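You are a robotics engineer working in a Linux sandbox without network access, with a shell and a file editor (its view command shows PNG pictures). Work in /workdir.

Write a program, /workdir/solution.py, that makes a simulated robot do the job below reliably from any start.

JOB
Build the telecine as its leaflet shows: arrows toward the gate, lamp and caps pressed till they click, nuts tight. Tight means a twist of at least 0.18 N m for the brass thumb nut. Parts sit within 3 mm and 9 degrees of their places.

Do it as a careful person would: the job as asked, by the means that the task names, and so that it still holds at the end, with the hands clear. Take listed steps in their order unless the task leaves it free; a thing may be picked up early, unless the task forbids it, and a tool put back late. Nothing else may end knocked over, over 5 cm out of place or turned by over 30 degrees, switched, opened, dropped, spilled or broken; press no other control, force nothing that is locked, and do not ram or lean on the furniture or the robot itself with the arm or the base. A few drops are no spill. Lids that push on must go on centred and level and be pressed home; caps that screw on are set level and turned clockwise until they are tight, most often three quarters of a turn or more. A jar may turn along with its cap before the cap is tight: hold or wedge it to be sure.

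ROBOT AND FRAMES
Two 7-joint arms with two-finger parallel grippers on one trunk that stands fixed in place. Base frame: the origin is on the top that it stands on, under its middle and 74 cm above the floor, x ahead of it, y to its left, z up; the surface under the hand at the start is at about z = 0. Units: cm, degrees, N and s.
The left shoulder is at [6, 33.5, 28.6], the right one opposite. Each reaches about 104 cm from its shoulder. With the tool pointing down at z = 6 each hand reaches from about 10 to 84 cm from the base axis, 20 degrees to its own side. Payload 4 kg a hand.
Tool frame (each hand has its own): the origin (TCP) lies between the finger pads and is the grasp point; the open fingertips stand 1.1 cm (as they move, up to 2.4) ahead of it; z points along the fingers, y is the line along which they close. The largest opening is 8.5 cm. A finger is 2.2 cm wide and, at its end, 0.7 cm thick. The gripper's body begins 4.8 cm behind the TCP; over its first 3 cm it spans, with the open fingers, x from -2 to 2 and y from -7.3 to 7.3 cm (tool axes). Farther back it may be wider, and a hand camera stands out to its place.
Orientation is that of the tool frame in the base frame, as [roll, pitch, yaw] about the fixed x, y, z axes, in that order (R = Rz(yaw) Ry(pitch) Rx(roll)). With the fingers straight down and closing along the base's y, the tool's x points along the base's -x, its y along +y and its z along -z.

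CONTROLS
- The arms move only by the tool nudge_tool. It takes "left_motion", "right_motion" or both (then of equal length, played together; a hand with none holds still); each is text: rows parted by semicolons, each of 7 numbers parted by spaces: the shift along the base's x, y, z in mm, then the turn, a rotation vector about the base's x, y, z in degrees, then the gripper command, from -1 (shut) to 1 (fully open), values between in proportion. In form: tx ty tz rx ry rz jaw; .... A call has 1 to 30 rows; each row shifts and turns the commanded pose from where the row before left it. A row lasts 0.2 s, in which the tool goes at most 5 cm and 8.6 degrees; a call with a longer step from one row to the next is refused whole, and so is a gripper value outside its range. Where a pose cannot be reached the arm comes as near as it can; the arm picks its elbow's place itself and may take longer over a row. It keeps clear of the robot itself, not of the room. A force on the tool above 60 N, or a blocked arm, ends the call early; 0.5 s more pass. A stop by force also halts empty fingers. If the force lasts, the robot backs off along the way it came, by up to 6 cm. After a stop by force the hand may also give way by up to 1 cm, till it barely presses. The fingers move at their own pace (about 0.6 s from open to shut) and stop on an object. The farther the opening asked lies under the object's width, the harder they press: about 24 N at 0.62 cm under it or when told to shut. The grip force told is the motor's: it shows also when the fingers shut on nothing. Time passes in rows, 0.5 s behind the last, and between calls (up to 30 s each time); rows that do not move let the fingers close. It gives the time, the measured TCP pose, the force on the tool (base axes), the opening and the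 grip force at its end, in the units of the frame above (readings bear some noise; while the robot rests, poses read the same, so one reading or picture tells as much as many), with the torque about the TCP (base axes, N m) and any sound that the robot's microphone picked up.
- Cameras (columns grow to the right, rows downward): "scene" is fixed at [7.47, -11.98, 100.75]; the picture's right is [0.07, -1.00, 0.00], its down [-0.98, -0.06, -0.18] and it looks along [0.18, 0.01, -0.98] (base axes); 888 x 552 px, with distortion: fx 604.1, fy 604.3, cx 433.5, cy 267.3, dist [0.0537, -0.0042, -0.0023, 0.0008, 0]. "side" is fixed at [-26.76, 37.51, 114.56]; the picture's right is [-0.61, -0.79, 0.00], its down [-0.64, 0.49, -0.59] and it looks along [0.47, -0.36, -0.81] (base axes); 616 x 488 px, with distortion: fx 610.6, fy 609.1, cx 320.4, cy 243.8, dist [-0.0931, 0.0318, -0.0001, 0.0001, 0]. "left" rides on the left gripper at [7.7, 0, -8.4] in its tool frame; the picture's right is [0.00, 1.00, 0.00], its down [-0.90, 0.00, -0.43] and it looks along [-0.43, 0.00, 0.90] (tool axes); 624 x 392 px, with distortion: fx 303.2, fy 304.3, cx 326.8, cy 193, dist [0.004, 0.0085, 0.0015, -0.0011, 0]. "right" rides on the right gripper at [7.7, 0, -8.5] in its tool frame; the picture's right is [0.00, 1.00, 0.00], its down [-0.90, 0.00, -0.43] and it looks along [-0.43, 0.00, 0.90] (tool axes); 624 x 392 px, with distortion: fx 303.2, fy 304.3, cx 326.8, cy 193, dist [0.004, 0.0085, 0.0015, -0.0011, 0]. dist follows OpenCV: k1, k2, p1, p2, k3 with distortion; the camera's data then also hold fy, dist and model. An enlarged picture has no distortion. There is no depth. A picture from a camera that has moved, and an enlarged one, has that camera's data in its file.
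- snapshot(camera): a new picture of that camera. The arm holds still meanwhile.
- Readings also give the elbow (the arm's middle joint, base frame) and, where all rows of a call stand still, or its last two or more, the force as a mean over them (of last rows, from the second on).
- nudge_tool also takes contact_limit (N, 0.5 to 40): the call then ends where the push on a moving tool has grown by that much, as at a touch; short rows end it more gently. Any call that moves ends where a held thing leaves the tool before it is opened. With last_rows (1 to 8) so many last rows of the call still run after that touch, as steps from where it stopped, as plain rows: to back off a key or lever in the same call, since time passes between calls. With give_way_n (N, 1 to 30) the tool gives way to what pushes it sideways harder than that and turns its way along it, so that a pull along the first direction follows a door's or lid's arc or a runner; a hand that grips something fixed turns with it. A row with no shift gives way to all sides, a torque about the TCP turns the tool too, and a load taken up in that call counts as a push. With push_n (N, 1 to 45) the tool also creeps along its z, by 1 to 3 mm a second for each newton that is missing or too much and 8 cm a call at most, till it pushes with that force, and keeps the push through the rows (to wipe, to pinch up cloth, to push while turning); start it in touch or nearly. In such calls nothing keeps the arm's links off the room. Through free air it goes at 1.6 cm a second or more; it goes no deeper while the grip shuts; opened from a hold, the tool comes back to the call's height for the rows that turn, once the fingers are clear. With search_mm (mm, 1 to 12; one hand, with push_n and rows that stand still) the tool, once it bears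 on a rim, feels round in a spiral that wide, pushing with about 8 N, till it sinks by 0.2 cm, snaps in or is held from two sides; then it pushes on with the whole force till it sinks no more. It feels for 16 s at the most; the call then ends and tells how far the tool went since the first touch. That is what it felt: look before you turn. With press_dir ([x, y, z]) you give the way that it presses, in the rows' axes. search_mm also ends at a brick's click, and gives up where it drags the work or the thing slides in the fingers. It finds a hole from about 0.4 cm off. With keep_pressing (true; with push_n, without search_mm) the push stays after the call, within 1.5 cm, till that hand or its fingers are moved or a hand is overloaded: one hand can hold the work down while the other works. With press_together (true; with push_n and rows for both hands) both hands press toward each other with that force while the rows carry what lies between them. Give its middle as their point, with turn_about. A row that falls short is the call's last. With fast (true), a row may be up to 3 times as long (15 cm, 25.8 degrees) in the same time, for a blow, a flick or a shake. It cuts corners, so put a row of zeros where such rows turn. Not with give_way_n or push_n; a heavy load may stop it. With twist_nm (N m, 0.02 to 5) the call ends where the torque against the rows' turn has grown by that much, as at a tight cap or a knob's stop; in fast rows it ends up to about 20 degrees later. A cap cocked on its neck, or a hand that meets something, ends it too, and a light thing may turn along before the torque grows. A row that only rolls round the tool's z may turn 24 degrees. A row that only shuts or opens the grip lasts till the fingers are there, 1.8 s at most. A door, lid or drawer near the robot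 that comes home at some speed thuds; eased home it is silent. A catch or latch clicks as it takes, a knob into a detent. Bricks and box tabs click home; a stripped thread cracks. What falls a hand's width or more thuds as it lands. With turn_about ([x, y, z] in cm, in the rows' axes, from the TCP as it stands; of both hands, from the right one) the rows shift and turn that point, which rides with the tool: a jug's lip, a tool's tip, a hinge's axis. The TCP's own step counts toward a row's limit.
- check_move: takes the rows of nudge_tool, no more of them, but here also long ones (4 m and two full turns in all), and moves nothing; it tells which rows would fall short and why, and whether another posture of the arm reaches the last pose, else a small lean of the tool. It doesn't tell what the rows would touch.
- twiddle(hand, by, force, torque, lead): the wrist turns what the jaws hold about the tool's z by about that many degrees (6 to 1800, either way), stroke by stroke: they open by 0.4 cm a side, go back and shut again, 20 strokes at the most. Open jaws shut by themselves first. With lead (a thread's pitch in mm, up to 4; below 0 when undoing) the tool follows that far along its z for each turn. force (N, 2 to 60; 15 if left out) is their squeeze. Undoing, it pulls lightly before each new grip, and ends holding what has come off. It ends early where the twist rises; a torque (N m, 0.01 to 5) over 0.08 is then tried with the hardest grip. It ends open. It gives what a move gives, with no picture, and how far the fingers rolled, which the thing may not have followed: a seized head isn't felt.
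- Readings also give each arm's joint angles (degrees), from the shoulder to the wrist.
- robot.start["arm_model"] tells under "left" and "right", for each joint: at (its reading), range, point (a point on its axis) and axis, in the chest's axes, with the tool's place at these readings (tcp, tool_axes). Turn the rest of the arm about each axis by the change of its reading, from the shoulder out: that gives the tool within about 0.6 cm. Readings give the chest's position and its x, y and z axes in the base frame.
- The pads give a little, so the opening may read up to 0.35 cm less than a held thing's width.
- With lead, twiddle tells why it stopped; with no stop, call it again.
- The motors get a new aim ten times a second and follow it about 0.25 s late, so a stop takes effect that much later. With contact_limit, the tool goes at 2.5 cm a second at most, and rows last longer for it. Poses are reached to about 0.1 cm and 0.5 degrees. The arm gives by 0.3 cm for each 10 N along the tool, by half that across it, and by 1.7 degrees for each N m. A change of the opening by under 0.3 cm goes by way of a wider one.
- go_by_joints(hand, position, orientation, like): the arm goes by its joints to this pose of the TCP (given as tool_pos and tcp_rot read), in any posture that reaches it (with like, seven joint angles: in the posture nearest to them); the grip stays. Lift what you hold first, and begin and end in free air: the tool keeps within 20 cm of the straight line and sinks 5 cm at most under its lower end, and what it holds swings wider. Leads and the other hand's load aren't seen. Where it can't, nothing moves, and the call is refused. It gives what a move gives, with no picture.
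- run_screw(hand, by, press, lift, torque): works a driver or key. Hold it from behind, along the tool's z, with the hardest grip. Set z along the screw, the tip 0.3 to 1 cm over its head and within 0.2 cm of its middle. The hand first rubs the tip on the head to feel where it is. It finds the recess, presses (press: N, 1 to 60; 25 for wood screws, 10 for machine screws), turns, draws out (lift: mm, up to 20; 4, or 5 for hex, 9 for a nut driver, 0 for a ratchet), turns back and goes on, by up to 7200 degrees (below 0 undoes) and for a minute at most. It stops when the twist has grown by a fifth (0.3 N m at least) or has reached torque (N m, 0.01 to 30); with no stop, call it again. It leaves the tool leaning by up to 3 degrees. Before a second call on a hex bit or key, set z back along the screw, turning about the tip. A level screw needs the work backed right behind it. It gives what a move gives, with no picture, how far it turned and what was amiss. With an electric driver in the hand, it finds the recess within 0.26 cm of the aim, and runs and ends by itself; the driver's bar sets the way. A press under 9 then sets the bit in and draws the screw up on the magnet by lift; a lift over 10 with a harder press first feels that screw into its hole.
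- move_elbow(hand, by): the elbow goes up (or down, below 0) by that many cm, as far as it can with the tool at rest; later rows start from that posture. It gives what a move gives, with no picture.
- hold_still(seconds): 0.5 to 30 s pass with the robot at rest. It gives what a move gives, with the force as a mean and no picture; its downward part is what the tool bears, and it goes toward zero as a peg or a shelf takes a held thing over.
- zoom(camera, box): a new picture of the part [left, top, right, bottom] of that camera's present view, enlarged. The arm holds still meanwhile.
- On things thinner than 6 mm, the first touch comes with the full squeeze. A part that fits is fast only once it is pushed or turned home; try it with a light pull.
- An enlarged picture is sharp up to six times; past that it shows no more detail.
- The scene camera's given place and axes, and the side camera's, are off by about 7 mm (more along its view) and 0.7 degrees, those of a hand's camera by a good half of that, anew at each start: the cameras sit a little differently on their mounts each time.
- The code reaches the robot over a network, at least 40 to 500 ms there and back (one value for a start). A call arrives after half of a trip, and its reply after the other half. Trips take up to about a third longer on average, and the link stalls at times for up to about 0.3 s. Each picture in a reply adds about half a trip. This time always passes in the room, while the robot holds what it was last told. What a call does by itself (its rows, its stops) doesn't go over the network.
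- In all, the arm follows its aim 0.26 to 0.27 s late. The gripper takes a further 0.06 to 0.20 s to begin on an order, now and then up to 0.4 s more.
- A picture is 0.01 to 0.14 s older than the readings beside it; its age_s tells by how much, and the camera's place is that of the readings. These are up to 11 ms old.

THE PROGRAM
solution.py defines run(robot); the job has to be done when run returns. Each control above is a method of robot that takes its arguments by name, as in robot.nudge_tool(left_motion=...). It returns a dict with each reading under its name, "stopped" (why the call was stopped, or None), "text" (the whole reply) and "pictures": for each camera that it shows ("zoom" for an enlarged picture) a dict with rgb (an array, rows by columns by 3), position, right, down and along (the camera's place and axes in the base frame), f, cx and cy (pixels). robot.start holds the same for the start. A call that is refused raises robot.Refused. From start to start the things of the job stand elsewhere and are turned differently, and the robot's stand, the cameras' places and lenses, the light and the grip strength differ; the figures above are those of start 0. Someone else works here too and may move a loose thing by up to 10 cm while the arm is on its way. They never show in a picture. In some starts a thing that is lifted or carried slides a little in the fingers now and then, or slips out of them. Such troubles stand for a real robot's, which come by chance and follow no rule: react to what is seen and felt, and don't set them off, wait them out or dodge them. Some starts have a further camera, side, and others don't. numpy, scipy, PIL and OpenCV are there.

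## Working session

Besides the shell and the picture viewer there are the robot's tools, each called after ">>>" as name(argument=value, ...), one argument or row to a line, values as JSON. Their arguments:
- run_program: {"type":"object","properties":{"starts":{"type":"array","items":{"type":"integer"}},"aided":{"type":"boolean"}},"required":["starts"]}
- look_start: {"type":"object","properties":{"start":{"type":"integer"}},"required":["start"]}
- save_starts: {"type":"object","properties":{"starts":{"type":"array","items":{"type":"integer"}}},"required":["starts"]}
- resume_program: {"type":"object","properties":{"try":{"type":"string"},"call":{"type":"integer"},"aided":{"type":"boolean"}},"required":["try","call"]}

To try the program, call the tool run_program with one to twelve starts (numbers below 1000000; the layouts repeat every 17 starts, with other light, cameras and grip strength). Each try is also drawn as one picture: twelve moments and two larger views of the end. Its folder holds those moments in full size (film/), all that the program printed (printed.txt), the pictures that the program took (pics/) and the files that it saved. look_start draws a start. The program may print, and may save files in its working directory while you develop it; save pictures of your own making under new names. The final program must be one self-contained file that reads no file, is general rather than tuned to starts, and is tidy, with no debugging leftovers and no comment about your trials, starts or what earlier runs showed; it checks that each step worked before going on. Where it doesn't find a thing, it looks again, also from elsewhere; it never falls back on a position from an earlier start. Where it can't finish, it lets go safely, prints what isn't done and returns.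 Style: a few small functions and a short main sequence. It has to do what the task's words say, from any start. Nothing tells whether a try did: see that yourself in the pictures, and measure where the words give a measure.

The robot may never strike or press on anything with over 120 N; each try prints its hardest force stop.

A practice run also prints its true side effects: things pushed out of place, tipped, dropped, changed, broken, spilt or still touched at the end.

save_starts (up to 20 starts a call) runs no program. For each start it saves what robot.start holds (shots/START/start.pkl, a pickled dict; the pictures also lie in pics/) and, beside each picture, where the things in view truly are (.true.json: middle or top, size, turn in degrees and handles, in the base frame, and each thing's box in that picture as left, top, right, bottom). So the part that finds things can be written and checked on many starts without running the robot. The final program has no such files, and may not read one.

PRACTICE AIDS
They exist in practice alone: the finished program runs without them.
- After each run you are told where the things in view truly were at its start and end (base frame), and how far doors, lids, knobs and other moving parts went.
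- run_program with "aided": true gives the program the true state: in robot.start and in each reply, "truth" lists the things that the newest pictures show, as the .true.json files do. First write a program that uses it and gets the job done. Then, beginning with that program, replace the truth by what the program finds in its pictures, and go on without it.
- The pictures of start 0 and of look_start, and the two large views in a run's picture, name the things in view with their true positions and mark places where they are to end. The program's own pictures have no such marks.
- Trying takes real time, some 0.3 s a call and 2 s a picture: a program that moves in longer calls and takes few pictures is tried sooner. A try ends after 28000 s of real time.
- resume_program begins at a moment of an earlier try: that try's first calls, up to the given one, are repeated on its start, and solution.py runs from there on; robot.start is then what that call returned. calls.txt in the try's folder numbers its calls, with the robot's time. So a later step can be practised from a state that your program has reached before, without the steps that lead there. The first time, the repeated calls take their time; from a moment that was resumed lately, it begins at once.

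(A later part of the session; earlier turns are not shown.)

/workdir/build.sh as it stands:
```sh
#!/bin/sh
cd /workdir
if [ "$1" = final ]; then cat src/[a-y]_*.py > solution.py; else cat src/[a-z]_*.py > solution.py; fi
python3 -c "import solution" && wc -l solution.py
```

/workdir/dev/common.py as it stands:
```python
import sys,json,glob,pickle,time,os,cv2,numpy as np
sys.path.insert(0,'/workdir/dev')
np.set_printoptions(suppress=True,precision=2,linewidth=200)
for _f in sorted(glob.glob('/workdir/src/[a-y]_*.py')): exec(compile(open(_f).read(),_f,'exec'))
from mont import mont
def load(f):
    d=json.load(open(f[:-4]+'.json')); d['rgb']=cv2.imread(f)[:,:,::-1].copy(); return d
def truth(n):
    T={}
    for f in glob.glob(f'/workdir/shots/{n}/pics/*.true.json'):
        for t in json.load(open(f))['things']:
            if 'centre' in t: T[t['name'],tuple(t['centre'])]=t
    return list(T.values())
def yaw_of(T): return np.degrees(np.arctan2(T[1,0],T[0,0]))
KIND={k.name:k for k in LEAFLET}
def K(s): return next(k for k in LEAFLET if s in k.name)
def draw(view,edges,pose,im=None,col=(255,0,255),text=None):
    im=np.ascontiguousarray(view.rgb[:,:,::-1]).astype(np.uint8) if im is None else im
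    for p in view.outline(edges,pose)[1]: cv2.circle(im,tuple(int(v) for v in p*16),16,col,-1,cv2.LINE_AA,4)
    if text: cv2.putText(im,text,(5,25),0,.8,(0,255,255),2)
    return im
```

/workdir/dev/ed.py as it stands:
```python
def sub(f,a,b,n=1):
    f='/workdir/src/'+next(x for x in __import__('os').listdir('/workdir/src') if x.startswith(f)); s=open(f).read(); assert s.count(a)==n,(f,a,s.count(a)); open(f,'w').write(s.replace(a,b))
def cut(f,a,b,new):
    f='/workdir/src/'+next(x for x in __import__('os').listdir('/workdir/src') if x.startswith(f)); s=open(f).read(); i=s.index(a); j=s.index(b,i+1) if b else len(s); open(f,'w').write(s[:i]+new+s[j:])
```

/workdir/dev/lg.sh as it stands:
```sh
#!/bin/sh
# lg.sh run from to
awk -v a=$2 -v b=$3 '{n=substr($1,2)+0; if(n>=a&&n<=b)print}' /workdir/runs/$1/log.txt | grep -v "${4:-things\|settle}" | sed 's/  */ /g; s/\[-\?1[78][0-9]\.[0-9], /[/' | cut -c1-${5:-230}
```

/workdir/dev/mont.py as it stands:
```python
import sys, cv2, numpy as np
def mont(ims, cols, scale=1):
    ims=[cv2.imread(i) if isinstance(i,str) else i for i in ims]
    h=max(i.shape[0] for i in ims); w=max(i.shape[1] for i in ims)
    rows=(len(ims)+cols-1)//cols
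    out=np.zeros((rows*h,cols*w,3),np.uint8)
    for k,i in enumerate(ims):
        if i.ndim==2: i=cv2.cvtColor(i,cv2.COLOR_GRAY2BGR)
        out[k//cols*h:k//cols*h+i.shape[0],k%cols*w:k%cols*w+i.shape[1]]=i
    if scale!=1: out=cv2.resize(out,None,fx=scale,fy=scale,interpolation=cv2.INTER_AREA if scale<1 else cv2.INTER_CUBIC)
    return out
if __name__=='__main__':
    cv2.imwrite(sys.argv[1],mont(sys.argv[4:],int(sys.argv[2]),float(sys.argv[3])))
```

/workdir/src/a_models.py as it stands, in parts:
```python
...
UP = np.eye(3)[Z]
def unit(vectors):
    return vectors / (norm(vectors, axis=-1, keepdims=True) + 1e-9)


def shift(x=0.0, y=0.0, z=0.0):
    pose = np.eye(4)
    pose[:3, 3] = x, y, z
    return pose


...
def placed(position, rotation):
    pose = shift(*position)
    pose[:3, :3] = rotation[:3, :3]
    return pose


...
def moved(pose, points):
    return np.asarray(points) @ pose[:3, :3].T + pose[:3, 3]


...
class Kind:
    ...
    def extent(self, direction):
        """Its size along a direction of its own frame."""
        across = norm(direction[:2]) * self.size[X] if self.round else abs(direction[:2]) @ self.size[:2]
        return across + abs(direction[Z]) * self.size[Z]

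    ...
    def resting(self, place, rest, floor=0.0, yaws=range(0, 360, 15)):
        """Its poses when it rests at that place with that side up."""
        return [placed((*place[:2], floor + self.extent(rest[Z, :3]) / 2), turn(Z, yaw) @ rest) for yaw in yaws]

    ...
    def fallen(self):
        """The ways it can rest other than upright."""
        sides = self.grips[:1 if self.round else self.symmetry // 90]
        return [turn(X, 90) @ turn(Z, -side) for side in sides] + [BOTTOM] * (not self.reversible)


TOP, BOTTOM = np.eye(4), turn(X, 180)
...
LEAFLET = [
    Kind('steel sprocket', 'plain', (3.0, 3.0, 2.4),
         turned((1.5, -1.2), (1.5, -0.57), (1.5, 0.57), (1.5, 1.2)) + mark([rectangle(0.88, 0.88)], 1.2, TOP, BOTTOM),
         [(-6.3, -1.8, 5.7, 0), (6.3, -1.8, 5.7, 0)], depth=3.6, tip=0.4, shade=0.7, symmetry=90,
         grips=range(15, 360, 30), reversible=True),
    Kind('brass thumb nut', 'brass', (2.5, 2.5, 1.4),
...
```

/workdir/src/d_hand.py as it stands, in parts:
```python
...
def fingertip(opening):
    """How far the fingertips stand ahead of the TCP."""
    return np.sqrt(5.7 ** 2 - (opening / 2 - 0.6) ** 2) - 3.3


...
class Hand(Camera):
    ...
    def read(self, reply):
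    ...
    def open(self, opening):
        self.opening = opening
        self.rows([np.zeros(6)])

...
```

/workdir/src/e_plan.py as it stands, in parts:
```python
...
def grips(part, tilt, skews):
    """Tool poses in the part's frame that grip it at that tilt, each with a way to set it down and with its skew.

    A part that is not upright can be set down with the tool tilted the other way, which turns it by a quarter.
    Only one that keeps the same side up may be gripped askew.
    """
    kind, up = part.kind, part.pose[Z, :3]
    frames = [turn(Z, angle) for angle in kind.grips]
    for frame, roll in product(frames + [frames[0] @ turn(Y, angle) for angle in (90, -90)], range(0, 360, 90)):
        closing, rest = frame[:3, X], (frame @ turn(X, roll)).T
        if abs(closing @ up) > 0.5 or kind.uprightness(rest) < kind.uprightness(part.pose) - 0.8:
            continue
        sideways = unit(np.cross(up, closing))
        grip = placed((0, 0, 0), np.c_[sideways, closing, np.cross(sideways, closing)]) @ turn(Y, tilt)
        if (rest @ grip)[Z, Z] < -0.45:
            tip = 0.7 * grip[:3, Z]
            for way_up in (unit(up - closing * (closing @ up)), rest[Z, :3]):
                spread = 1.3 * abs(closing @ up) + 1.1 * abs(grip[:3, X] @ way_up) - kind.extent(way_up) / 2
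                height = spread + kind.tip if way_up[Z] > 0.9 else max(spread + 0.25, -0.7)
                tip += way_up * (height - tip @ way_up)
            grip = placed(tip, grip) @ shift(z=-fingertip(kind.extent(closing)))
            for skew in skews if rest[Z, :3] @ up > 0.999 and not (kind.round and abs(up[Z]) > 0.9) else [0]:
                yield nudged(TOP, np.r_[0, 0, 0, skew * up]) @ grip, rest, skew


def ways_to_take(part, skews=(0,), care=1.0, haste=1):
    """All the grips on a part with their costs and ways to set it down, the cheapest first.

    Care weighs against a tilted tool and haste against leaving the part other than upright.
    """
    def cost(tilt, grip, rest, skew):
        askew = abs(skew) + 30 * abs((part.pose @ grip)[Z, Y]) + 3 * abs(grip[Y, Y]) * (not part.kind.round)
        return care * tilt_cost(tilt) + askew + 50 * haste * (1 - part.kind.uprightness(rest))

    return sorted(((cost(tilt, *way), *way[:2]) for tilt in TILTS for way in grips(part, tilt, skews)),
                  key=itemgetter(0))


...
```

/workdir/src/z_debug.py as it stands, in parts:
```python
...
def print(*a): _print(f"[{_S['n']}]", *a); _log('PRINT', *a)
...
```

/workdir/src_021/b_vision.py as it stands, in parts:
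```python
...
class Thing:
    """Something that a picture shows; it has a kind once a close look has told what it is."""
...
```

```bash
cd /workdir && sh dev/lg.sh 027_start173 262 475 "things\|settle\|fit [ib]\|swing\|ROUTE\|hover/open\|lift/\|get_ready" 170
```

```text
[262 574] SEEN brass thumb nut [45.61 13.82 1.4 ] -> [45.65 13.7 0.7 ] y7.3 t0.0 [0. 0. 1.] 13.3 0.96 TRUE 
[262 574] PLAN brass thumb nut left [45.65 13.7 2.71] y82.3 t0.0 -> None
[267 578] fit pick_up brass thumb nut 13.2 0.97 [45.62 13.72 0.7 ] y8.6 t0.0 up [0. 0. 1.] d [-0.03 0.02 0. 0. 0. 1.3 ]
[268 585] . l pick_up/move [45.21, 13.65, 2.53] [0.1, 83.4] F [-0.5, -0.6, 0.6] w 3.55 0.0 
[269 586] . l pick_up/open [45.23, 13.63, 2.58] [0.2, 83.4] F [0.3, 0.0, -0.1] w 2.63 34.6 
[271 586] fit pick_up brass thumb nut 13.3 0.96 [45.3 13.76 0.7 ] y7.4 t-0.0 up [-0. -0. 1.] d [ 0.06 -0. 0. -0. -0. -1.2 ]
[272 589] . l pick_up/move [45.3, 13.77, 15.17] [0.1, 83.4] F [-0.8, -0.1, 0.4] w 0.0 28.1 q[ 26. 27. 1. 102. -1. 51. -108.] stopped in row 5 (left hand): the held thing 
[272 589] PRINT Setback: the brass thumb nut has slipped out.
[281 595] SEEN brass thumb nut [52.23 13.94 1.4 ] -> [52.19 13.71 0.7 ] y9.9 t0.0 [ 0. 0. -1.] 24.3 0.98 TRUE 
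[286 598] SEEN brass thumb nut [52.26 13.95 1.4 ] -> [52.18 13.74 0.7 ] y1.1 t0.0 [ 0. 0. -1.] 23.2 0.95 TRUE 
[286 598] PLAN brass thumb nut left [51.24 12.76 2.77] y46.1 t40.0 -> [36.5 5. 1.25] y-60.0 t-45.0
[291 608] fit pick_up brass thumb nut 20.9 0.92 [52.21 13.71 0.7 ] y0.0 t0.0 up [ 0. 0. -1.] d [ 0.03 -0.03 0. 0. -0. -1.09]
[292 615] . l pick_up/move [51.26, 12.8, 2.82] [-40.0, 45.2] F [0.0, 0.3, -0.4] w 3.64 0.1 
[293 617] . l pick_up/open [51.24, 12.8, 2.79] [-40.0, 44.7] F [0.8, -0.4, -0.6] w 0.0 25.3 
[294 618] . l pick_up/open [51.24, 12.8, 2.78] [-40.0, 44.7] F [-0.1, 0.0, 0.2] w 3.61 0.0 
[294 618] PRINT Setback: the fingers missed the brass thumb nut.
[311 649] SEEN brass thumb nut [48.66 17.72 1.4 ] -> [48.42 17.85 0.7 ] y9.6 t0.0 [ 0. 0. -1.] 19.3 0.91 TRUE 
[311 649] PLAN brass thumb nut left [47.94 16.58 2.77] y-110.4 t-40.0 -> [36.5 5. 1.25] y-60.0 t-30.0
[316 658] fit pick_up brass thumb nut 22.4 0.96 [48.42 17.84 0.7 ] y8.5 t0.0 up [ 0. 0. -1.] d [ 0. -0.01 0. 0. -0. -1.08]
[317 666] . l pick_up/move [47.96, 16.62, 2.93] [39.9, -111.4] F [0.1, -0.4, 0.2] w 3.62 0.1 
[318 667] . l pick_up/open [47.96, 16.6, 2.91] [39.9, -111.4] F [-0.6, 0.3, 0.0] w 0.0 27.6 q[46. 53. 2. 97. 43. 57. 34.] stopped in row 1 (left hand): the held thing lef
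[319 668] . l pick_up/open [47.96, 16.6, 2.91] [39.9, -111.4] F [-0.4, 0.0, 0.7] w 3.6 0.1 
[319 668] PRINT Setback: the fingers missed the brass thumb nut.
[327 675] SEEN brass thumb nut [49.28 18.86 1.4 ] -> [49.17 19.14 0.7 ] y10.0 t0.0 [ 0. 0. -1.] 22.2 0.94 TRUE 
[327 675] PLAN brass thumb nut left [48.7 17.86 2.77] y-110.0 t-40.0 -> [36.5 5. 1.25] y-60.0 t-30.0
[332 685] fit pick_up brass thumb nut 22.0 0.95 [49.18 19.14 0.7 ] y11.3 t0.0 up [ 0. 0. -1.] d [ 0.01 0.01 -0. 0. 0. 1.33]
[333 692] . l pick_up/move [48.88, 17.82, 2.66] [40.2, -109.0] F [-0.2, 0.6, -0.3] w 3.61 0.0 
[334 693] . l pick_up/open [48.86, 17.66, 2.85] [40.2, -108.4] F [-0.1, -2.1, 4.2] w 0.0 28.0 
[335 695] . l pick_up/open [48.83, 17.67, 2.85] [40.2, -108.5] F [-0.2, -0.9, 0.2] w 3.58 0.1 
[335 695] PRINT Setback: the fingers missed the brass thumb nut.
[343 702] SEEN brass thumb nut [50.04 19.86 1.4 ] -> [49.95 20.15 0.7 ] y9.9 t0.0 [ 0. 0. -1.] 21.8 0.92 TRUE 
[343 702] PLAN brass thumb nut left [49.48 18.87 2.77] y-110.1 t-40.0 -> [36.5 5. 1.25] y-60.0 t-30.0
[348 712] fit pick_up brass thumb nut 22.1 0.95 [49.95 20.18 0.7 ] y8.4 t0.0 up [ 0. 0. -1.] d [-0.01 0.03 0. -0. 0. -1.48]
[349 719] . l pick_up/move [49.43, 18.88, 2.52] [40.2, -111.7] F [1.0, 0.3, -0.6] w 3.59 0.0 
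[350 720] . l pick_up/open [49.45, 18.87, 2.54] [40.2, -111.7] F [0.8, -0.5, 0.2] w 2.5 34.5 
[352 720] fit pick_up brass thumb nut 11.8 0.93 [50.06 20.13 0.7 ] y9.5 t0.0 up [ 0. 0. -1.] d [ 0.1 -0.04 0. -0. -0. 1.1 ]
[353 725] . l pick_up/move [47.59, 14.74, 14.95] [40.0, -111.8] F [0.1, 0.2, 0.5] w 0.01 28.2 
[353 725] PRINT Setback: the brass thumb nut has slipped out.
[362 733] SEEN brass thumb nut [49.74 17.58 1.4 ] -> [49.67 17.81 0.7 ] y-1.3 t0.0 [ 0. 0. -1.] 21.2 0.91 TRUE 
[367 736] SEEN brass thumb nut [49.82 17.56 1.4 ] -> [49.68 17.79 0.7 ] y-0.4 t0.0 [ 0. 0. -1.] 21.4 0.92 TRUE 
[367 736] PLAN brass thumb nut left [49.32 16.48 2.77] y-105.4 t-40.0 -> [36.5 5. 1.25] y-60.0 t-15.0
[372 745] fit pick_up brass thumb nut 22.1 0.96 [49.69 17.82 0.7 ] y-1.2 t0.0 up [ 0. 0. -1.] d [ 0. 0.03 -0. 0. -0. -0.83]
[373 752] . l pick_up/move [49.43, 16.56, 2.85] [40.0, -106.3] F [0.7, 0.4, -0.3] w 3.63 0.0 
[374 753] . l pick_up/open [49.44, 16.43, 3.03] [40.0, -106.3] F [-0.7, 0.5, 4.5] w 2.2 35.2 
[376 753] fit pick_up brass thumb nut 12.5 0.92 [49.96 17.95 0.7 ] y-0.9 t-0.0 up [-0. 0. -1.] d [0.13 0.17 0. 0. 0. 0.32]
[377 757] . l pick_up/move [49.61, 16.24, 3.12] [40.0, -106.2] F [0.6, 0.7, 1.8] w 0.02 25.7 q[45. 55. 3. 91. 38. 61. 37.] stopped in row 1 (left hand): the held thing le
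[377 757] PRINT Setback: the brass thumb nut has slipped out.
[386 766] SEEN brass thumb nut [50.35 18.59 1.4 ] -> [50.22 18.87 0.7 ] y-1.4 t0.0 [ 0. 0. -1.] 21.1 0.92 TRUE 
[391 768] SEEN brass thumb nut [50.3 18.67 1.4 ] -> [50.21 18.85 0.7 ] y-0.1 t0.0 [ 0. 0. -1.] 21.4 0.92 TRUE 
[391 768] PLAN brass thumb nut left [49.85 17.54 2.77] y-105.1 t-40.0 -> [36.5 5. 1.25] y-60.0 t-15.0
[396 778] fit pick_up brass thumb nut 22.5 0.97 [50.2 18.84 0.7 ] y0.5 t0.0 up [ 0. 0. -1.] d [-0. -0.01 0. -0. 0. 0.61]
[397 785] . l pick_up/move [49.92, 17.48, 2.86] [40.1, -104.7] F [0.2, -0.5, 0.1] w 3.64 0.0 
[398 787] . l pick_up/open [49.91, 17.39, 3.0] [40.1, -104.7] F [-0.4, 0.3, 2.7] w 2.24 35.2 
[400 787] fit pick_up brass thumb nut -13.2 0.18 [50.76 20.14 0.7 ] y0.3 t-0.0 up [-0. 0. -1.] d [ 0.48 1.32 0. -0. -0. -0.13]
[401 790] . l pick_up/move [49.95, 17.42, 2.97] [40.1, -104.7] F [1.1, -0.8, 0.9] w 0.0 25.5 q[43. 55. 2. 91. 39. 61. 36.] stopped in row 1 (left hand): the held thing le
[401 790] PRINT Setback: the brass thumb nut has slipped out.
[410 799] SEEN brass thumb nut [51.18 20.69 1.4 ] -> [51.07 20.95 0.7 ] y-0.4 t0.0 [ 0. 0. -1.] 21.4 0.93 TRUE 
[415 802] SEEN brass thumb nut [51.16 20.71 1.4 ] -> [51.05 20.95 0.7 ] y-0.9 t0.0 [ 0. 0. -1.] 21.5 0.93 TRUE 
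[415 802] PLAN brass thumb nut left [50.68 19.64 2.77] y-105.9 t-40.0 -> [36.5 5. 1.25] y-60.0 t-15.0
[420 812] fit pick_up brass thumb nut 22.2 0.97 [51.07 20.97 0.7 ] y-1.0 t0.0 up [ 0. 0. -1.] d [ 0.02 0.01 0. 0. 0. -0.11]
[421 819] . l pick_up/move [50.6, 19.6, 2.47] [39.8, -105.8] F [-0.2, -0.2, 0.4] w 3.65 0.0 
[422 820] . l pick_up/open [50.56, 19.59, 2.56] [39.7, -105.8] F [-0.3, -0.8, 0.3] w 2.59 35.1 
[424 820] fit pick_up brass thumb nut 12.2 0.94 [51.02 20.95 0.7 ] y-0.1 t0.0 up [ 0. 0. -1.] d [ 0.07 -0.05 -0. -0. 0. 0.95]
[425 824] . l pick_up/move [49.28, 15.09, 15.19] [40.0, -105.9] F [-0.1, 1.0, 0.5] w 2.59 35.1 
[428 838] . l put_down/move [38.12, 6.16, 3.04] [-50.2, -149.8] F [0.0, 0.1, 0.1] w 2.59 35.6 
[429 841] . l put_down/push [38.16, 6.14, 2.83] [-50.3, -149.9] F [-1.3, 0.3, 2.8] w 2.59 34.8 
[430 843] . l let_go/open [38.17, 6.15, 2.72] [-50.3, -149.9] F [0.7, -0.9, 0.8] w 3.37 0.1 
[438 850] SEEN brass thumb nut [36.79 4.82 1.4 ] -> [36.8 4.88 1.25] y-60.0 t0.0 [0. 1. 0.] 8.8 0.91 TRUE 
[438 850] PLAN brass thumb nut left [35.05 3.87 2.77] y-150.0 t-40.0 -> [36.5 5. 0.7] y-60.0 t0.0
[443 858] fit pick_up brass thumb nut 11.6 0.91 [36.86 4.91 1.25] y-61.3 t0.0 up [0. 1. 0.] d [ 0.06 0.03 0. 0. -0. -1.23]
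[444 865] . l pick_up/move [35.22, 3.83, 2.91] [39.8, -151.4] F [-0.5, -0.3, 0.3] w 3.65 0.1 
[445 866] . l pick_up/open [35.2, 3.82, 2.92] [39.8, -151.4] F [-0.3, -0.2, 0.8] w 2.54 35.0 
[447 866] fit pick_up brass thumb nut 12.4 0.94 [36.84 4.59 1.25] y-60.6 t0.0 up [0. 1. 0.] d [-0.09 -0.18 0. -0. 0. 0.69]
[448 871] . l pick_up/move [31.03, 1.8, 14.64] [39.6, -151.3] F [0.0, 1.3, -0.7] w 0.02 28.2 q[ 79. 33. -0. 111. 45. 60. 40.] stopped in row 6 (left hand): the held thing
[448 871] PRINT Setback: the brass thumb nut has slipped out.
[457 879] SEEN brass thumb nut [38.93 7.54 1.4 ] -> [38.9 7.79 0.7 ] y-1.2 t0.0 [ 0. 0. -1.] 22.1 0.93 TRUE 
[462 882] SEEN brass thumb nut [38.98 7.54 1.4 ] -> [38.92 7.78 0.7 ] y0.3 t0.0 [ 0. 0. -1.] 19.9 0.90 TRUE 
[462 882] PLAN brass thumb nut left [40.1 8.47 2.77] y30.3 t-40.0 -> [36.5 5. 1.25] y120.0 t60.0
[467 894] fit pick_up brass thumb nut 20.3 0.93 [38.91 7.85 0.7 ] y0.6 t0.0 up [ 0. 0. -1.] d [-0.01 0.06 -0. 0. 0. 0.28]
[468 901] . l pick_up/move [40.14, 8.7, 2.64] [40.2, 30.8] F [-0.1, 0.4, -0.3] w 3.66 0.0 
[469 903] . l pick_up/open [40.18, 8.7, 2.65] [40.2, 30.7] F [-0.9, 0.6, -0.2] w 2.52 34.8 
[471 903] fit pick_up brass thumb nut 12.1 0.94 [38.93 7.84 0.7 ] y7.8 t-0.0 up [-0. 0. -1.] d [ 0.06 -0.07 0. 0. -0. 7.22]
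[472 907] . l pick_up/move [44.2, 11.03, 15.19] [40.1, 30.8] F [0.1, 0.6, -1.1] w 2.52 34.9 
[475 924] . l put_down/move [38.12, 5.9, 3.49] [-49.6, -149.5] F [0.6, 0.6, 0.1] w 2.52 34.6 
```

```bash
cd /workdir && grep "settle\|insert/move" runs/027_start173/log.txt | sed 's/  */ /g' | cut -c1-70 | head -36; cat > dev/tmp.py <<'E'
import re,glob,numpy as np
E=[]
for f in sorted(glob.glob('/workdir/runs/02[0-9]_*/log.txt')):
    plan=None
    for l in open(f):
        if ' PLAN ' in l:
            m=re.search(r'PLAN (\w+).* (left|right) \[([^\]]*)\] y\S+ t(\S+)',l); plan=(m.group(1),np.array(m.group(3).split(),float),float(m.group(4)))
        elif 'fit pick_up' in l and plan and len(plan)==3:
            plan=(*plan,np.array(re.search(r' d \[([^\]]*)',l).group(1).split(),float)[:3])
        elif 'pick_up/move' in l and plan and len(plan)==4:
            p=np.array(re.search(r'move \[([^\]]*)',l).group(1).split(','),float); E.append(np.r_[p-plan[1]-plan[3],plan[2]]); plan=None
E=np.array(E); print(len(E))
for s in (abs(E[:,3])<5,abs(E[:,3])>25):
    print(s.sum(),E[s,:3].mean(0).round(2),E[s,:3].std(0).round(2),np.percentile(np.linalg.norm(E[s,:3],axis=1),[25,50,75,90,99]).round(2))
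E
python3 dev/tmp.py
```

```text
[40 85] . r insert/move [37.68, -22.87, 12.0] [179.8, -0.1, -46.3] F [
[43 86] . r insert/move [37.73, -22.94, 11.35] [179.8, -0.1, -46.3] F 
[44 87] . r settle/move [37.7, -22.96, 11.04] [179.7, -0.1, -46.3] F [
[45 88] . r settle/move [37.83, -22.96, 11.24] [179.8, -0.2, -46.3] F 
[46 89] . r settle/move [37.81, -22.98, 11.07] [179.8, -0.1, -46.3] F 
[47 90] . r settle/move [37.82, -22.97, 11.28] [179.8, -0.2, -46.3] F 
[48 91] . r settle/move [37.81, -22.87, 11.09] [179.8, -0.1, -46.3] F 
[49 92] . r settle/move [37.84, -22.88, 11.28] [179.8, -0.2, -46.3] F 
[50 92] . r settle/move [37.78, -22.89, 11.11] [179.8, -0.1, -46.3] F 
[78 127] . r insert/move [37.97, -10.42, 11.94] [179.7, -0.1, -16.4] F
[81 129] . r insert/move [38.01, -10.37, 11.32] [179.7, -0.1, -16.4] F
[82 130] . r settle/move [38.03, -10.32, 10.92] [179.7, -0.1, -16.4] F
[83 130] . r settle/move [37.9, -10.31, 11.13] [179.7, -0.1, -16.4] F 
[84 131] . r settle/move [37.92, -10.32, 10.94] [179.7, -0.1, -16.4] F
[85 132] . r settle/move [37.9, -10.24, 11.14] [179.7, -0.1, -16.4] F 
[86 133] . r settle/move [37.89, -10.21, 11.09] [179.7, -0.1, -16.4] F
[87 134] . r settle/move [37.98, -10.24, 11.15] [179.7, -0.1, -16.4] F
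[88 135] . r settle/move [37.97, -10.21, 10.99] [179.7, -0.1, -16.4] F
[89 136] . r settle/move [37.99, -10.34, 11.18] [179.8, -0.1, -16.4] F
[90 137] . r settle/move [37.85, -10.31, 11.01] [179.7, -0.1, -16.4] F
[91 138] . r settle/move [37.99, -10.22, 11.21] [179.7, -0.1, -16.4] F
[92 138] . r settle/move [38.01, -10.19, 10.98] [179.7, -0.1, -16.4] F
[93 139] . r settle/move [38.0, -10.22, 11.18] [179.8, -0.1, -16.4] F 
[121 175] . r insert/move [37.95, -23.31, 12.13] [-180.0, 10.1, -61.4]
[124 177] . r insert/move [37.96, -23.24, 11.44] [-180.0, 10.1, -61.4]
[125 178] . r settle/move [37.94, -23.23, 11.2] [-180.0, 10.1, -61.4] 
[126 179] . r settle/move [37.95, -23.21, 11.41] [-180.0, 10.1, -61.4]
[127 180] . r settle/move [37.96, -23.22, 11.2] [-180.0, 10.1, -61.4] 
[128 181] . r settle/move [37.86, -23.34, 11.44] [-180.0, 10.1, -61.4]
[129 181] . r settle/move [37.85, -23.32, 11.18] [-180.0, 10.1, -61.4]
[130 182] . r settle/move [37.87, -23.32, 11.4] [-180.0, 10.1, -61.4] 
[131 183] . r settle/move [37.88, -23.17, 11.22] [-180.0, 10.1, -61.4]
[142 197] . r settle/move [37.75, -22.99, 9.99] [180.0, -0.1, -45.0] F
[143 198] . r settle/move [37.75, -23.0, 10.19] [180.0, -0.1, -45.1] F
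[144 199] . r settle/move [37.81, -22.99, 10.11] [180.0, -0.1, -45.1] 
[151 274] . r settle/move [37.75, -22.88, 9.93] [180.0, -0.2, -89.8] F
742
546 [-0.02 -0.   -0.01] [0.09 0.08 0.09] [0.08 0.12 0.18 0.23 0.37]
74 [-0.03  0.01 -0.02] [0.1  0.09 0.1 ] [0.09 0.14 0.19 0.24 0.4 ]
```

```bash
cd /workdir && sh dev/lg.sh 027_start182 130 175 "things\|settle\|fit [ib]\|swing\|ROUTE\|hover/open\|lift/" 170; echo; sh dev/lg.sh 027_start185 80 110 "things\|settle\|fit [ib]\|swing\|ROUTE\|hover/open\|lift/" 250; echo;  sh dev/lg.sh 027_start192 36 44 "things\|settle\|fit [ib]\|hover/open\|lift/" 280
```

```text
[133 164] fit pick_up brass thumb nut 13.7 0.96 [ 27.22 -34.65 0.7 ] y7.5 t0.0 up [0. 0. 1.] d [ 0.02 -0.03 0. 0. 0. 6.41]
[134 170] . r pick_up/move [27.56, -34.73, 2.85] [10.2, -22.7] F [-1.0, -0.4, 0.3] w 3.55 0.0 
[135 172] . r pick_up/open [27.56, -34.73, 2.84] [10.1, -22.7] F [0.0, 0.8, 0.0] w 2.49 35.3 
[137 172] fit pick_up brass thumb nut 10.3 0.87 [ 27.18 -34.56 0.7 ] y3.3 t-0.0 up [-0. 0. 1.] d [-0.07 0.03 0. 0. -0. -4.18]
[138 174] . r pick_up/move [28.65, -35.27, 15.04] [10.1, -22.8] F [0.5, 0.4, -1.3] w 2.49 35.3 
[141 178] deck 1 [ 19.27 -55.57 0. ] y-20.5 t0.0 0.60 
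[143 178] fit check_grip brass thumb nut 12.5 0.94 [ 12.77 -55.52 12.81] y-54.9 t0.2 up [ 0. -0. 1.] d [ 0. 0. -0.01 0. 0. 0. ]
[144 181] . r insert/move [12.72, -55.37, 12.14] [10.0, -80.7] F [-0.9, -0.2, -0.1] w 2.49 34.3 
[146 181] fit check_grip brass thumb nut 12.6 0.93 [ 12.66 -54.96 9.9 ] y-54.7 t0.1 up [ 0. -0. 1.] d [ 0. 0. -0.1 0. 0. 0. ]
[147 182] . r insert/move [12.77, -55.43, 11.33] [10.0, -80.7] F [0.1, 0.7, 0.5] w 2.49 34.4 
[149 186] . r push_in/push [12.77, -55.39, 10.32] [10.0, -80.7] F [0.7, -0.5, 6.4] w 2.49 35.0 
[150 188] . r let_go/open [12.77, -55.38, 10.31] [10.0, -80.7] F [0.2, -0.3, 0.4] w 3.33 0.1 
[154 190] fit sits brass thumb nut 10.4 0.88 [ 12.68 -54.58 7.6 ] y-51.6 t0.0 up [0. 0. 1.] d [-0.05 0.46 0. 0. 0. -1.12]
[154 190] fit sits brass thumb nut 13.3 0.97 [ 12.77 -55.2 8.4 ] y-54.3 t0.0 up [0. 0. 1.] d [ 0.03 -0.16 0. 0. 0. -3.74]
[154 190] PRINT Setback: the brass thumb nut does not sit in its seat.
[157 193] . r get_ready/open [12.65, -55.75, 14.8] [10.0, -80.7] F [-0.4, -0.1, -0.3] w 8.52 0.0 
[167 205] fit fit_leaning brass thumb nut 14.2 0.97 [ 12.74 -55.09 8.19] y14.6 t-0.5 up [-0. -0. 1.] d [ -0.07 -0.07 0.14 -3.2 2.6 -78.81]
[167 205] SEEN brass thumb nut [ 12.73 -55.04 7.6 ] -> [ 13.03 -54.97 7.6 ] y0.2 t0.0 [0. 0. 1.] 14.2 0.97 TRUE 
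[172 210] fit fit_leaning brass thumb nut 14.3 0.97 [ 12.65 -55.09 8.38] y66.4 t-1.6 up [-0. -0. 1.] d [ -0.21 -0.07 0.41 3.72 2.48 -119.65]
[172 210] SEEN brass thumb nut [ 13.03 -54.97 7.6 ] -> [ 13.03 -54.98 7.6 ] y0.1 t0.0 [0. 0. 1.] 13.6 0.96 TRUE 
[174 210] fit sits brass thumb nut 13.2 0.96 [ 13.03 -54.98 7.6 ] y-6.4 t0.0 up [0. 0. 1.] d [ 0.3 0.06 0. 0. 0. -0.91]
[174 210] fit sits brass thumb nut 13.9 0.97 [ 12.64 -55.08 8.4 ] y-9.1 t0.0 up [0. 0. 1.] d [-0.09 -0.04 0. 0. 0. -3.58]

[81 148] SEEN steel sprocket [49.75 23.31 1.4 ] -> [49.77 23.35 1.2 ] y-7.2 t0.0 [0. 0. 1.] 11.9 0.84 TRUE 
[81 148] PLAN steel sprocket left [49.77 23.35 2.73] y-82.2 t0.0 -> None
[86 155] fit pick_up steel sprocket 16.0 0.93 [49.76 23.32 1.2 ] y-7.3 t0.0 up [0. 0. 1.] d [-0.01 -0.03 0. 0. 0. -0.05]
[87 161] . l pick_up/move [49.68, 23.18, 2.68] [0.0, -82.0] F [0.2, 0.6, -0.2] w 4.12 0.1 
[88 162] . l pick_up/open [49.68, 23.18, 2.69] [0.0, -82.0] F [-0.1, 0.9, 0.5] w 3.08 23.5 
[90 162] fit pick_up steel sprocket 12.3 0.86 [49.68 23.28 1.2 ] y-6.8 t0.0 up [0. 0. 1.] d [ 0.01 -0.02 -0. 0. -0. 0.41]
[91 165] . l pick_up/move [49.71, 23.33, 14.92] [0.0, -82.1] F [-0.3, -1.1, -0.2] w 3.08 23.6 
[94 168] deck 1 [29.09 -6.02 0. ] y87.1 t0.0 0.43 
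[96 168] fit check_grip steel sprocket 12.7 0.85 [31.13 0.17 13.47] y-2.5 t-0.3 up [-0. -0. 1.] d [ 0. 0. -0.02 0. 0. 0. ]
[97 171] . l insert/move [31.18, 0.14, 11.98] [-0.1, -77.6] F [-0.6, -0.2, -1.2] w 3.08 24.0 
[99 171] fit check_grip steel sprocket 9.7 0.81 [31.17 0.24 10.54] y-2.4 t0.2 up [ 0. -0. 1.] d [-0. 0. 0.05 0. 0. 0. ]
[100 173] . l insert/move [31.17, 0.12, 11.26] [0.0, -77.6] F [0.0, -0.4, -1.1] w 3.08 23.5 
[104 181] . l push_in/push [31.24, 0.06, 8.19] [-0.1, -77.6] F [-0.8, 0.8, 7.3] w 3.01 24.2 
[105 188] . l push_in/push [31.16, 0.13, 8.18] [-0.9, -78.4] F [0.8, 0.3, -0.6] w 3.01 23.6 q[ 51. 32. -2. 112. 2. 35. 24.] the left tool went since the first touch: [-0.08, 0.06, 0.0] stopped in row 4 (left hand): it sank and bears again, or is held
[106 190] . l push_in/push [31.16, 0.12, 8.18] [-0.9, -78.4] F [-0.8, 0.3, 4.7] w 3.01 23.7 
[107 197] . l push_in/wiggle [31.16, 0.1, 8.12] [-0.9, -78.3] F [1.4, 0.9, 6.3] w 3.01 23.8 
[107 197] PRINT Setback: the steel sprocket does not go home.

[36 54] REFUSED go_by_joints {'hand': 'right', 'position': array([ 16. , -30.8, 15. ]), 'orientation': array([180., 30., -45.]), 'like': array([-22.8, 11.6, 0. , 141.5, -13.2, 55.8, -12. ])} it found no way there; nothing moved
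[36 54] ROUTE 2 ends [20.14 8.62 10.96] [10.25 0.19 1.2 ] least [9.86 0.19 1.2 ]
[37 56] . r swing/swing [20.76, -34.71, 22.44] [22.8, -61.3] F [0.0, 0.4, 0.2] w 8.5 0.1 q[-25. 2. 0. 128. -9. 73. -31.]
[38 56] REFUSED go_by_joints {'hand': 'right', 'position': array([ 16. , -30.8, 15. ]), 'orientation': array([180., 30., -45.]), 'like': array([-22.8, 11.6, 0. , 141.5, -13.2, 55.8, -12. ])} it found no way there; nothing moved
[38 56] ROUTE 2 ends [13.48 3.94 5.81] [10.25 0.19 1.2 ] least [10.06 0.19 1.2 ]
[39 58] . r swing/swing [18.37, -32.73, 18.71] [26.5, -53.1] F [0.4, -0.7, -0.6] w 8.5 0.0 q[-25. 5. -1. 135. -10. 65. -22.]
[40 58] REFUSED go_by_joints {'hand': 'right', 'position': array([ 16. , -30.8, 15. ]), 'orientation': array([180., 30., -45.]), 'like': array([-22.8, 11.6, 0. , 141.5, -13.2, 55.8, -12. ])} it found no way there; nothing moved
[40 58] PRINT Setback: the right arm found no way.
[41 58] ROUTE 2 ends [10.86 2.42 3.43] [11.86 1.24 1.71] least [10.86 1.24 1.45]
[42 63] . r swing/swing [33.65, -16.98, 45.05] [0.1, -60.1] F [0.8, -0.2, 0.0] w 8.5 0.0 q[ 17. 2. -14. 78. 0. 100. -90.]
[43 69] . r swing/swing [12.07, -24.08, 14.98] [30.0, 105.2] F [0.3, -0.3, 0.9] w 8.5 0.0 q[ 82. 13. -4. 139. 12. 57. 10.]
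```

```bash
cd /workdir && sh dev/lg.sh 027_start185 101 150 "things\|fit [ib]\|swing\|ROUTE\|hover/open" 150 | tail -n +1 | grep -v "^\[10[4-7]"; grep -c "push_in/wiggle" runs/02[0-9]_*/log.txt | grep -v ":0"; grep -h "since the first touch" runs/02[0-9]_*/log.txt | sed 's/  */ /g' | cut -c1-120; grep -h "^\[105" runs/027_start185/log.txt | cut -c150-
```

```text
[101 174] . l settle/move [31.19, 0.09, 10.9] [-0.1, -77.6] F [-0.7, -0.1, -0.5] w 3.08 23.4 
[102 175] . l settle/move [31.23, 0.11, 11.18] [-0.1, -77.6] F [-0.3, 0.4, -1.5] w 3.08 23.6 
[103 176] . l settle/move [31.22, 0.04, 11.0] [-0.1, -77.6] F [-1.5, -0.1, -0.9] w 3.08 23.7 
[108 198] . l lift/move [31.11, 0.11, 11.82] [-0.7, -78.3] F [0.4, -0.5, -0.7] w 3.01 24.0 
[109 199] . l lift/move [31.1, 0.08, 14.79] [-0.8, -78.3] F [-1.1, -0.6, -1.9] w 3.01 24.1 
[112 206] . l put_down/move [43.92, 10.72, 3.62] [-0.1, -74.9] F [-0.7, 0.8, -0.3] w 3.01 23.7 q[ 29. 40. -2. 108. 2. 33. 42.] stopped in row 5 (left 
[113 209] . l put_down/push [43.97, 10.72, 3.62] [-0.1, -74.9] F [-0.9, 0.8, 0.9] w 3.01 23.4 
[114 210] . l let_go/open [43.97, 10.72, 3.5] [-0.1, -74.9] F [-0.5, -0.1, 0.1] w 3.78 0.0 
[115 211] . l lift/move [44.05, 10.57, 5.91] [-0.2, -74.9] F [0.7, -0.9, 0.5] w 3.78 0.1 
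[116 213] . l lift/move [43.97, 10.65, 14.89] [-0.2, -74.9] F [0.3, -0.5, 0.0] w 3.78 0.1 
[122 216] SEEN steel sprocket [43.93 10.91 1.4 ] -> [43.93 10.82 1.2 ] y90.2 t0.0 [0. 0. 1.] 15.9 0.93 TRUE 
[122 216] PLAN steel sprocket left [43.93 10.82 2.73] y-74.8 t0.0 -> None
[127 220] fit pick_up steel sprocket 16.2 0.93 [43.97 10.85 1.2 ] y92.9 t0.0 up [0. 0. 1.] d [0.04 0.02 0. 0. 0. 2.72]
[128 227] . l pick_up/move [43.93, 10.75, 2.86] [0.1, -72.3] F [-1.2, -0.1, 0.2] w 4.07 0.0 
[129 228] . l pick_up/open [43.93, 10.74, 2.87] [0.1, -72.3] F [-0.5, 0.1, 0.0] w 3.07 23.7 
[131 228] fit pick_up steel sprocket 12.7 0.86 [43.9 10.76 1.2 ] y93.1 t0.0 up [ 0. -0. 1.] d [-0.01 -0.06 -0. -0. 0. 0.19]
[132 231] . l pick_up/move [43.99, 10.85, 14.91] [0.1, -72.3] F [0.1, -0.3, -0.8] w 3.07 23.5 
[135 233] deck 1 [29.08 -5.99 0. ] y87.1 t0.0 0.42 
[137 233] fit check_grip steel sprocket 10.3 0.81 [31.14 0.1 13.35] y87.4 t0.1 up [0. 0. 1.] d [0. 0. 0.04 0. 0. 0. ]
[138 236] . l insert/move [31.09, 0.12, 12.22] [0.2, -78.0] F [-1.1, -0.2, -1.2] w 3.07 23.7 
[140 236] fit check_grip steel sprocket 0.7 0.65 [31.06 0.15 10.56] y87.4 t0.1 up [0. 0. 1.] d [0. 0. 0.01 0. 0. 0. ]
[141 237] . l insert/move [31.25, 0.11, 11.4] [0.2, -77.9] F [-0.2, 0.7, -0.9] w 3.07 23.9 
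[142 238] . l settle/move [31.23, 0.12, 11.15] [0.2, -78.0] F [0.2, -0.9, -1.2] w 3.07 23.9 
[143 244] . l push_in/push [31.23, 0.1, 7.34] [0.1, -78.0] F [-1.3, 1.4, 4.7] w 3.07 23.6 
[144 246] . l let_go/open [31.22, 0.11, 7.34] [0.2, -78.0] F [0.7, 0.6, -0.2] w 3.85 0.0 
[145 247] . l lift/move [31.14, 0.15, 9.55] [0.2, -78.0] F [-0.5, -0.4, -0.4] w 3.85 0.1 
[146 248] . l lift/move [31.17, 0.14, 14.75] [0.2, -78.0] F [0.5, -0.2, -0.1] w 3.85 0.0 
[148 248] fit sits steel sprocket 11.3 0.82 [31.2 0.12 5.7 ] y88.0 t0.0 up [0. 0. 1.] d [ 0. -0.09 -0. 0. 0. 0.85]
[148 248] fit sits steel sprocket 2.4 0.65 [31.3 -0.32 6.5 ] y91.2 t0.0 up [0. 0. 1.] d [ 0.1 -0.53 0. 0. 0. 4.12]
[148 248] DONE steel sprocket (6.3, -1.8, 5.7, 0)
runs/027_start185/log.txt:1
[121 225] . l push_in/push [23.98, -10.31, 10.06] [178.8, -0.7, -3.8] F [0.5, -0.2, 0.6] w 2.61 34.9 q[ 67. 35. 0. 100. 
[660 1391] . l push_in/push [41.35, -14.95, 7.24] [179.3, 0.6, 56.2] F [0.0, -0.2, 0.5] w 2.25 34.6 q[ 54. 51. 0. 72. -1
[167 262] . l push_in/push [13.95, -9.98, 7.21] [-179.5, -2.0, -45.1] F [-0.1, 0.7, 0.7] w 3.09 20.1 q[ 82. 35. 2. 108. 
[628 1084] . r push_in/push [24.71, -10.06, 9.68] [-179.9, -0.4, 142.3] F [0.7, 0.2, 0.9] w 1.61 36.9 q[ 48. 20. -3. 131
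[141 259] . l push_in/push [24.05, -0.22, 10.33] [-179.7, 10.1, -46.1] F [0.2, 0.7, 0.6] w 2.53 42.7 q[ 58. 32. -2. 106.
[353 854] . l push_in/push [30.0, -6.54, 7.65] [179.9, -0.6, -1.9] F [1.1, -0.7, 0.3] w 3.39 21.3 q[ 58. 37. -1. 102. 1.
[349 844] . l push_in/push [35.93, -2.99, 7.74] [-180.0, 0.0, 0.4] F [0.7, -0.2, 1.0] w 3.39 37.1 q[ 51. 38. 1. 100. -1.
[474 987] . l push_in/push [15.84, -9.13, 9.74] [179.9, -0.5, 2.3] F [0.2, -0.2, 0.7] w 1.7 34.0 q[ 77. 32. -0. 106. 1. 
[283 798] . l push_in/push [15.94, -3.66, 8.35] [179.2, 0.2, -90.0] F [0.6, -0.6, 0.4] w 1.41 41.8 q[ 72. 29. -2. 116. 1
[541 1021] . l push_in/push [38.09, -10.3, 10.24] [-179.0, 0.0, -151.4] F [-0.6, -0.9, -0.5] w 2.59 34.3 q[52. 42. -3. 8
[47 91] . r push_in/push [29.79, 3.21, 7.24] [-179.5, 0.6, -45.2] F [0.2, 0.2, 0.4] w 3.08 34.6 q[ 57. 35. 2. 108. -2. 3
[93 159] . l push_in/push [29.7, -9.29, 7.27] [179.9, -0.2, -15.0] F [0.3, 0.0, 0.5] w 3.1 34.8 q[ 60. 40. -0. 97. 0. 43
[310 765] . l push_in/push [26.81, -2.89, 8.0] [-179.2, 10.4, 180.0] F [0.8, -0.3, 0.8] w 2.58 34.8 q[ 65. 31. -2. 116. 
[346 811] . l push_in/push [36.03, -2.98, 7.63] [179.5, -0.2, 0.2] F [-0.2, -0.1, 0.3] w 3.42 34.7 q[ 50. 37. 0. 101. -0
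[105 188] . l push_in/push [31.16, 0.13, 8.18] [-179.4, -0.9, -78.4] F [0.8, 0.3, -0.6] w 3.01 23.6 q[ 51. 32. -2. 112. 
 tool went since the first touch: [-0.08, 0.06, 0.0] stopped in row 4 (left hand): it sank and bears again, or is held from two sides; the commanded pose is now the measured one
```

```bash
cd /workdir && cp -r src src_027 && cat > dev/tmp.py <<'E'
from ed import *
sub('e', '''            tip = 0.7 * grip[:3, Z]
            for way_up in (unit(up - closing * (closing @ up)), rest[Z, :3]):
                spread = 1.3 * abs(closing @ up) + 1.1 * abs(grip[:3, X] @ way_up) - kind.extent(way_up) / 2
                height = spread + kind.tip if way_up[Z] > 0.9 else max(spread + 0.25, -0.7)
                tip += way_up * (height - tip @ way_up)
            grip = placed(tip, grip) @ shift(z=-fingertip(kind.extent(closing)))
            for skew in skews if rest[Z, :3] @ up > 0.999 and not (kind.round and abs(up[Z]) > 0.9) else [0]:
''', '''            tip, turning = 0.7 * grip[:3, Z], rest[Z, :3] @ up < 0.999
            for way_up in (unit(up - closing * (closing @ up)), rest[Z, :3]):
                spread = 1.3 * abs(closing @ up) + 1.1 * abs(grip[:3, X] @ way_up) - kind.extent(way_up) / 2
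                clearance = 0.1 if turning and kind.round else kind.tip if way_up[Z] > 0.9 else 0.25
                tip += way_up * (max(spread + clearance, -1 if way_up[Z] > 0.9 else -0.7) - tip @ way_up)
            grip = placed(tip, grip) @ shift(z=-fingertip(kind.extent(closing)))
            for skew in [0] if turning or kind.round and abs(up[Z]) > 0.9 else skews:
''')
sub('e', '''def ways_to_take(''', '''def bite(kind, grip):
    """How far the fingertips reach beyond the nearest point at which they touch the part."""
    closing, points = grip[:3, Y], kind.edges[:, :3]
    touched = points[points @ closing > max(points @ closing) - 0.1]
    if kind.round and abs(closing[Z]) < 0.7:
        touched = touched * UP
    return fingertip(kind.extent(closing)) - min(moved(inv(grip), touched)[:, Z])


def ways_to_take(''')
E
python3 dev/tmp.py && ./build.sh final && cat > dev/tmp.py <<'E'
exec(open('/workdir/dev/common.py').read())
for k in LEAFLET:
    for rest in [TOP]+k.fallen():
        p=Thing(k.colour,k.resting((30,0),rest)[0],3,3,kind=k); R={}
        for t in (0,20,30,40,50,60):
            for g,r,sk in grips(p,t,[0]):
                key=(round(abs((p.pose@g)[2,1]),1),'ax' if abs(g[2,1])>.7 else 'rad','turn' if r[2,:3]@p.pose[2,:3]<.7 else 'keep')
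                R.setdefault(key,{})[t]=round(bite(k,g),2)
        for key,v in sorted(R.items()):
            if k.round and k.size[0]<2.6 or min(v.values())<.6: print(k.name[:6],p.pose[2,:3].round(),*key,*[f'{a}:{b}' for a,b in v.items()])
E
python3 dev/tmp.py
```

```text
1474 solution.py
steel  [-0.  1.  0.] 0.5 rad turn 30:0.52 40:0.55 50:0.66 60:0.85
brass  [0. 0. 1.] 0.0 rad keep 0:1.02 20:0.69 30:0.58 40:0.53 50:0.52 60:0.56
brass  [0. 1. 0.] 0.0 ax keep 0:1.88 20:1.85 30:1.75 40:1.69 50:1.69 60:1.73
brass  [0. 1. 0.] 0.0 ax turn 30:1.8 40:1.72 50:1.72 60:1.8
brass  [0. 1. 0.] 0.0 rad keep 0:0.7 20:0.77 30:0.71 40:0.71 50:0.74 60:0.81
brass  [0. 1. 0.] 0.0 rad turn 30:0.68 40:0.61 50:0.63 60:0.72
brass  [0. 1. 0.] 0.3 rad keep 0:0.7 20:0.72 30:0.74 40:0.8 50:0.91 60:1.04
brass  [0. 1. 0.] 0.3 rad turn 30:0.22 40:0.14 50:0.15 60:0.26
brass  [0. 1. 0.] 0.5 rad keep 0:0.5 20:0.3 30:0.28 40:0.32 50:0.42 60:0.56
brass  [0. 1. 0.] 0.5 rad turn 30:-0.21 40:-0.3 50:-0.29 60:-0.17
brass  [ 0.  0. -1.] 0.0 rad keep 0:0.75 20:0.43 30:0.35 40:0.32 50:0.35 60:0.42
brass  [ 0.  0. -1.] 0.0 rad turn 30:0.4 40:0.35 50:0.38 60:0.49
black  [0. 0. 1.] 0.0 rad keep 0:1.14 20:0.8 30:0.69 40:0.62 50:0.6 60:0.62
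black  [0. 1. 0.] 0.0 ax keep 0:1.42 20:1.11 30:1.04 40:1.03 50:1.08 60:1.17
black  [0. 1. 0.] 0.0 ax turn 30:0.89 40:0.8 50:0.8 60:0.89
black  [0. 1. 0.] 0.0 rad keep 0:0.6 20:0.57 30:0.62 40:0.72 50:0.87 60:1.04
black  [0. 1. 0.] 0.0 rad turn 30:0.42 40:0.42 50:0.5 60:0.67
black  [0. 1. 0.] 0.3 rad keep 0:0.41 20:0.37 30:0.43 40:0.54 50:0.7 60:0.9
black  [0. 1. 0.] 0.3 rad turn 30:-0.04 40:-0.06 50:0.03 60:0.21
black  [0. 1. 0.] 0.5 rad keep 0:0.1 20:0.1 30:0.19 40:0.34 50:0.55 60:0.79
black  [0. 1. 0.] 0.5 rad turn 30:-0.47 40:-0.5 50:-0.41 60:-0.22
black  [ 0.  0. -1.] 0.0 rad keep 0:1.35 20:1.0 30:0.87 40:0.78 50:0.74 60:0.72
black  [ 0.  0. -1.] 0.0 rad turn 30:0.72 40:0.55 50:0.46 60:0.45
white  [0. 0. 1.] 0.0 rad keep 0:2.15 20:1.75 30:1.56 40:1.39 50:1.25 60:1.12
white  [0. 1. 0.] 0.0 ax keep 0:1.9 20:1.82 30:1.72 40:1.68 50:1.68 60:1.72
white  [0. 1. 0.] 0.0 ax turn 30:1.75 40:1.67 50:1.67 60:1.75
white  [0. 1. 0.] 0.0 rad keep 0:0.7 20:1.03 30:1.12 40:1.25 50:1.4 60:1.56
white  [0. 1. 0.] 0.0 rad turn 30:1.15 40:1.24 50:1.39 60:1.59
white  [0. 1. 0.] 0.3 rad keep 0:0.7 20:0.86 30:0.96 40:1.1 50:1.28 60:1.47
white  [0. 1. 0.] 0.3 rad turn 30:0.69 40:0.76 50:0.91 60:1.13
white  [0. 1. 0.] 0.5 rad keep 0:0.45 20:0.56 30:0.69 40:0.86 50:1.08 60:1.31
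white  [0. 1. 0.] 0.5 rad turn 30:0.26 40:0.32 50:0.47 60:0.7
```

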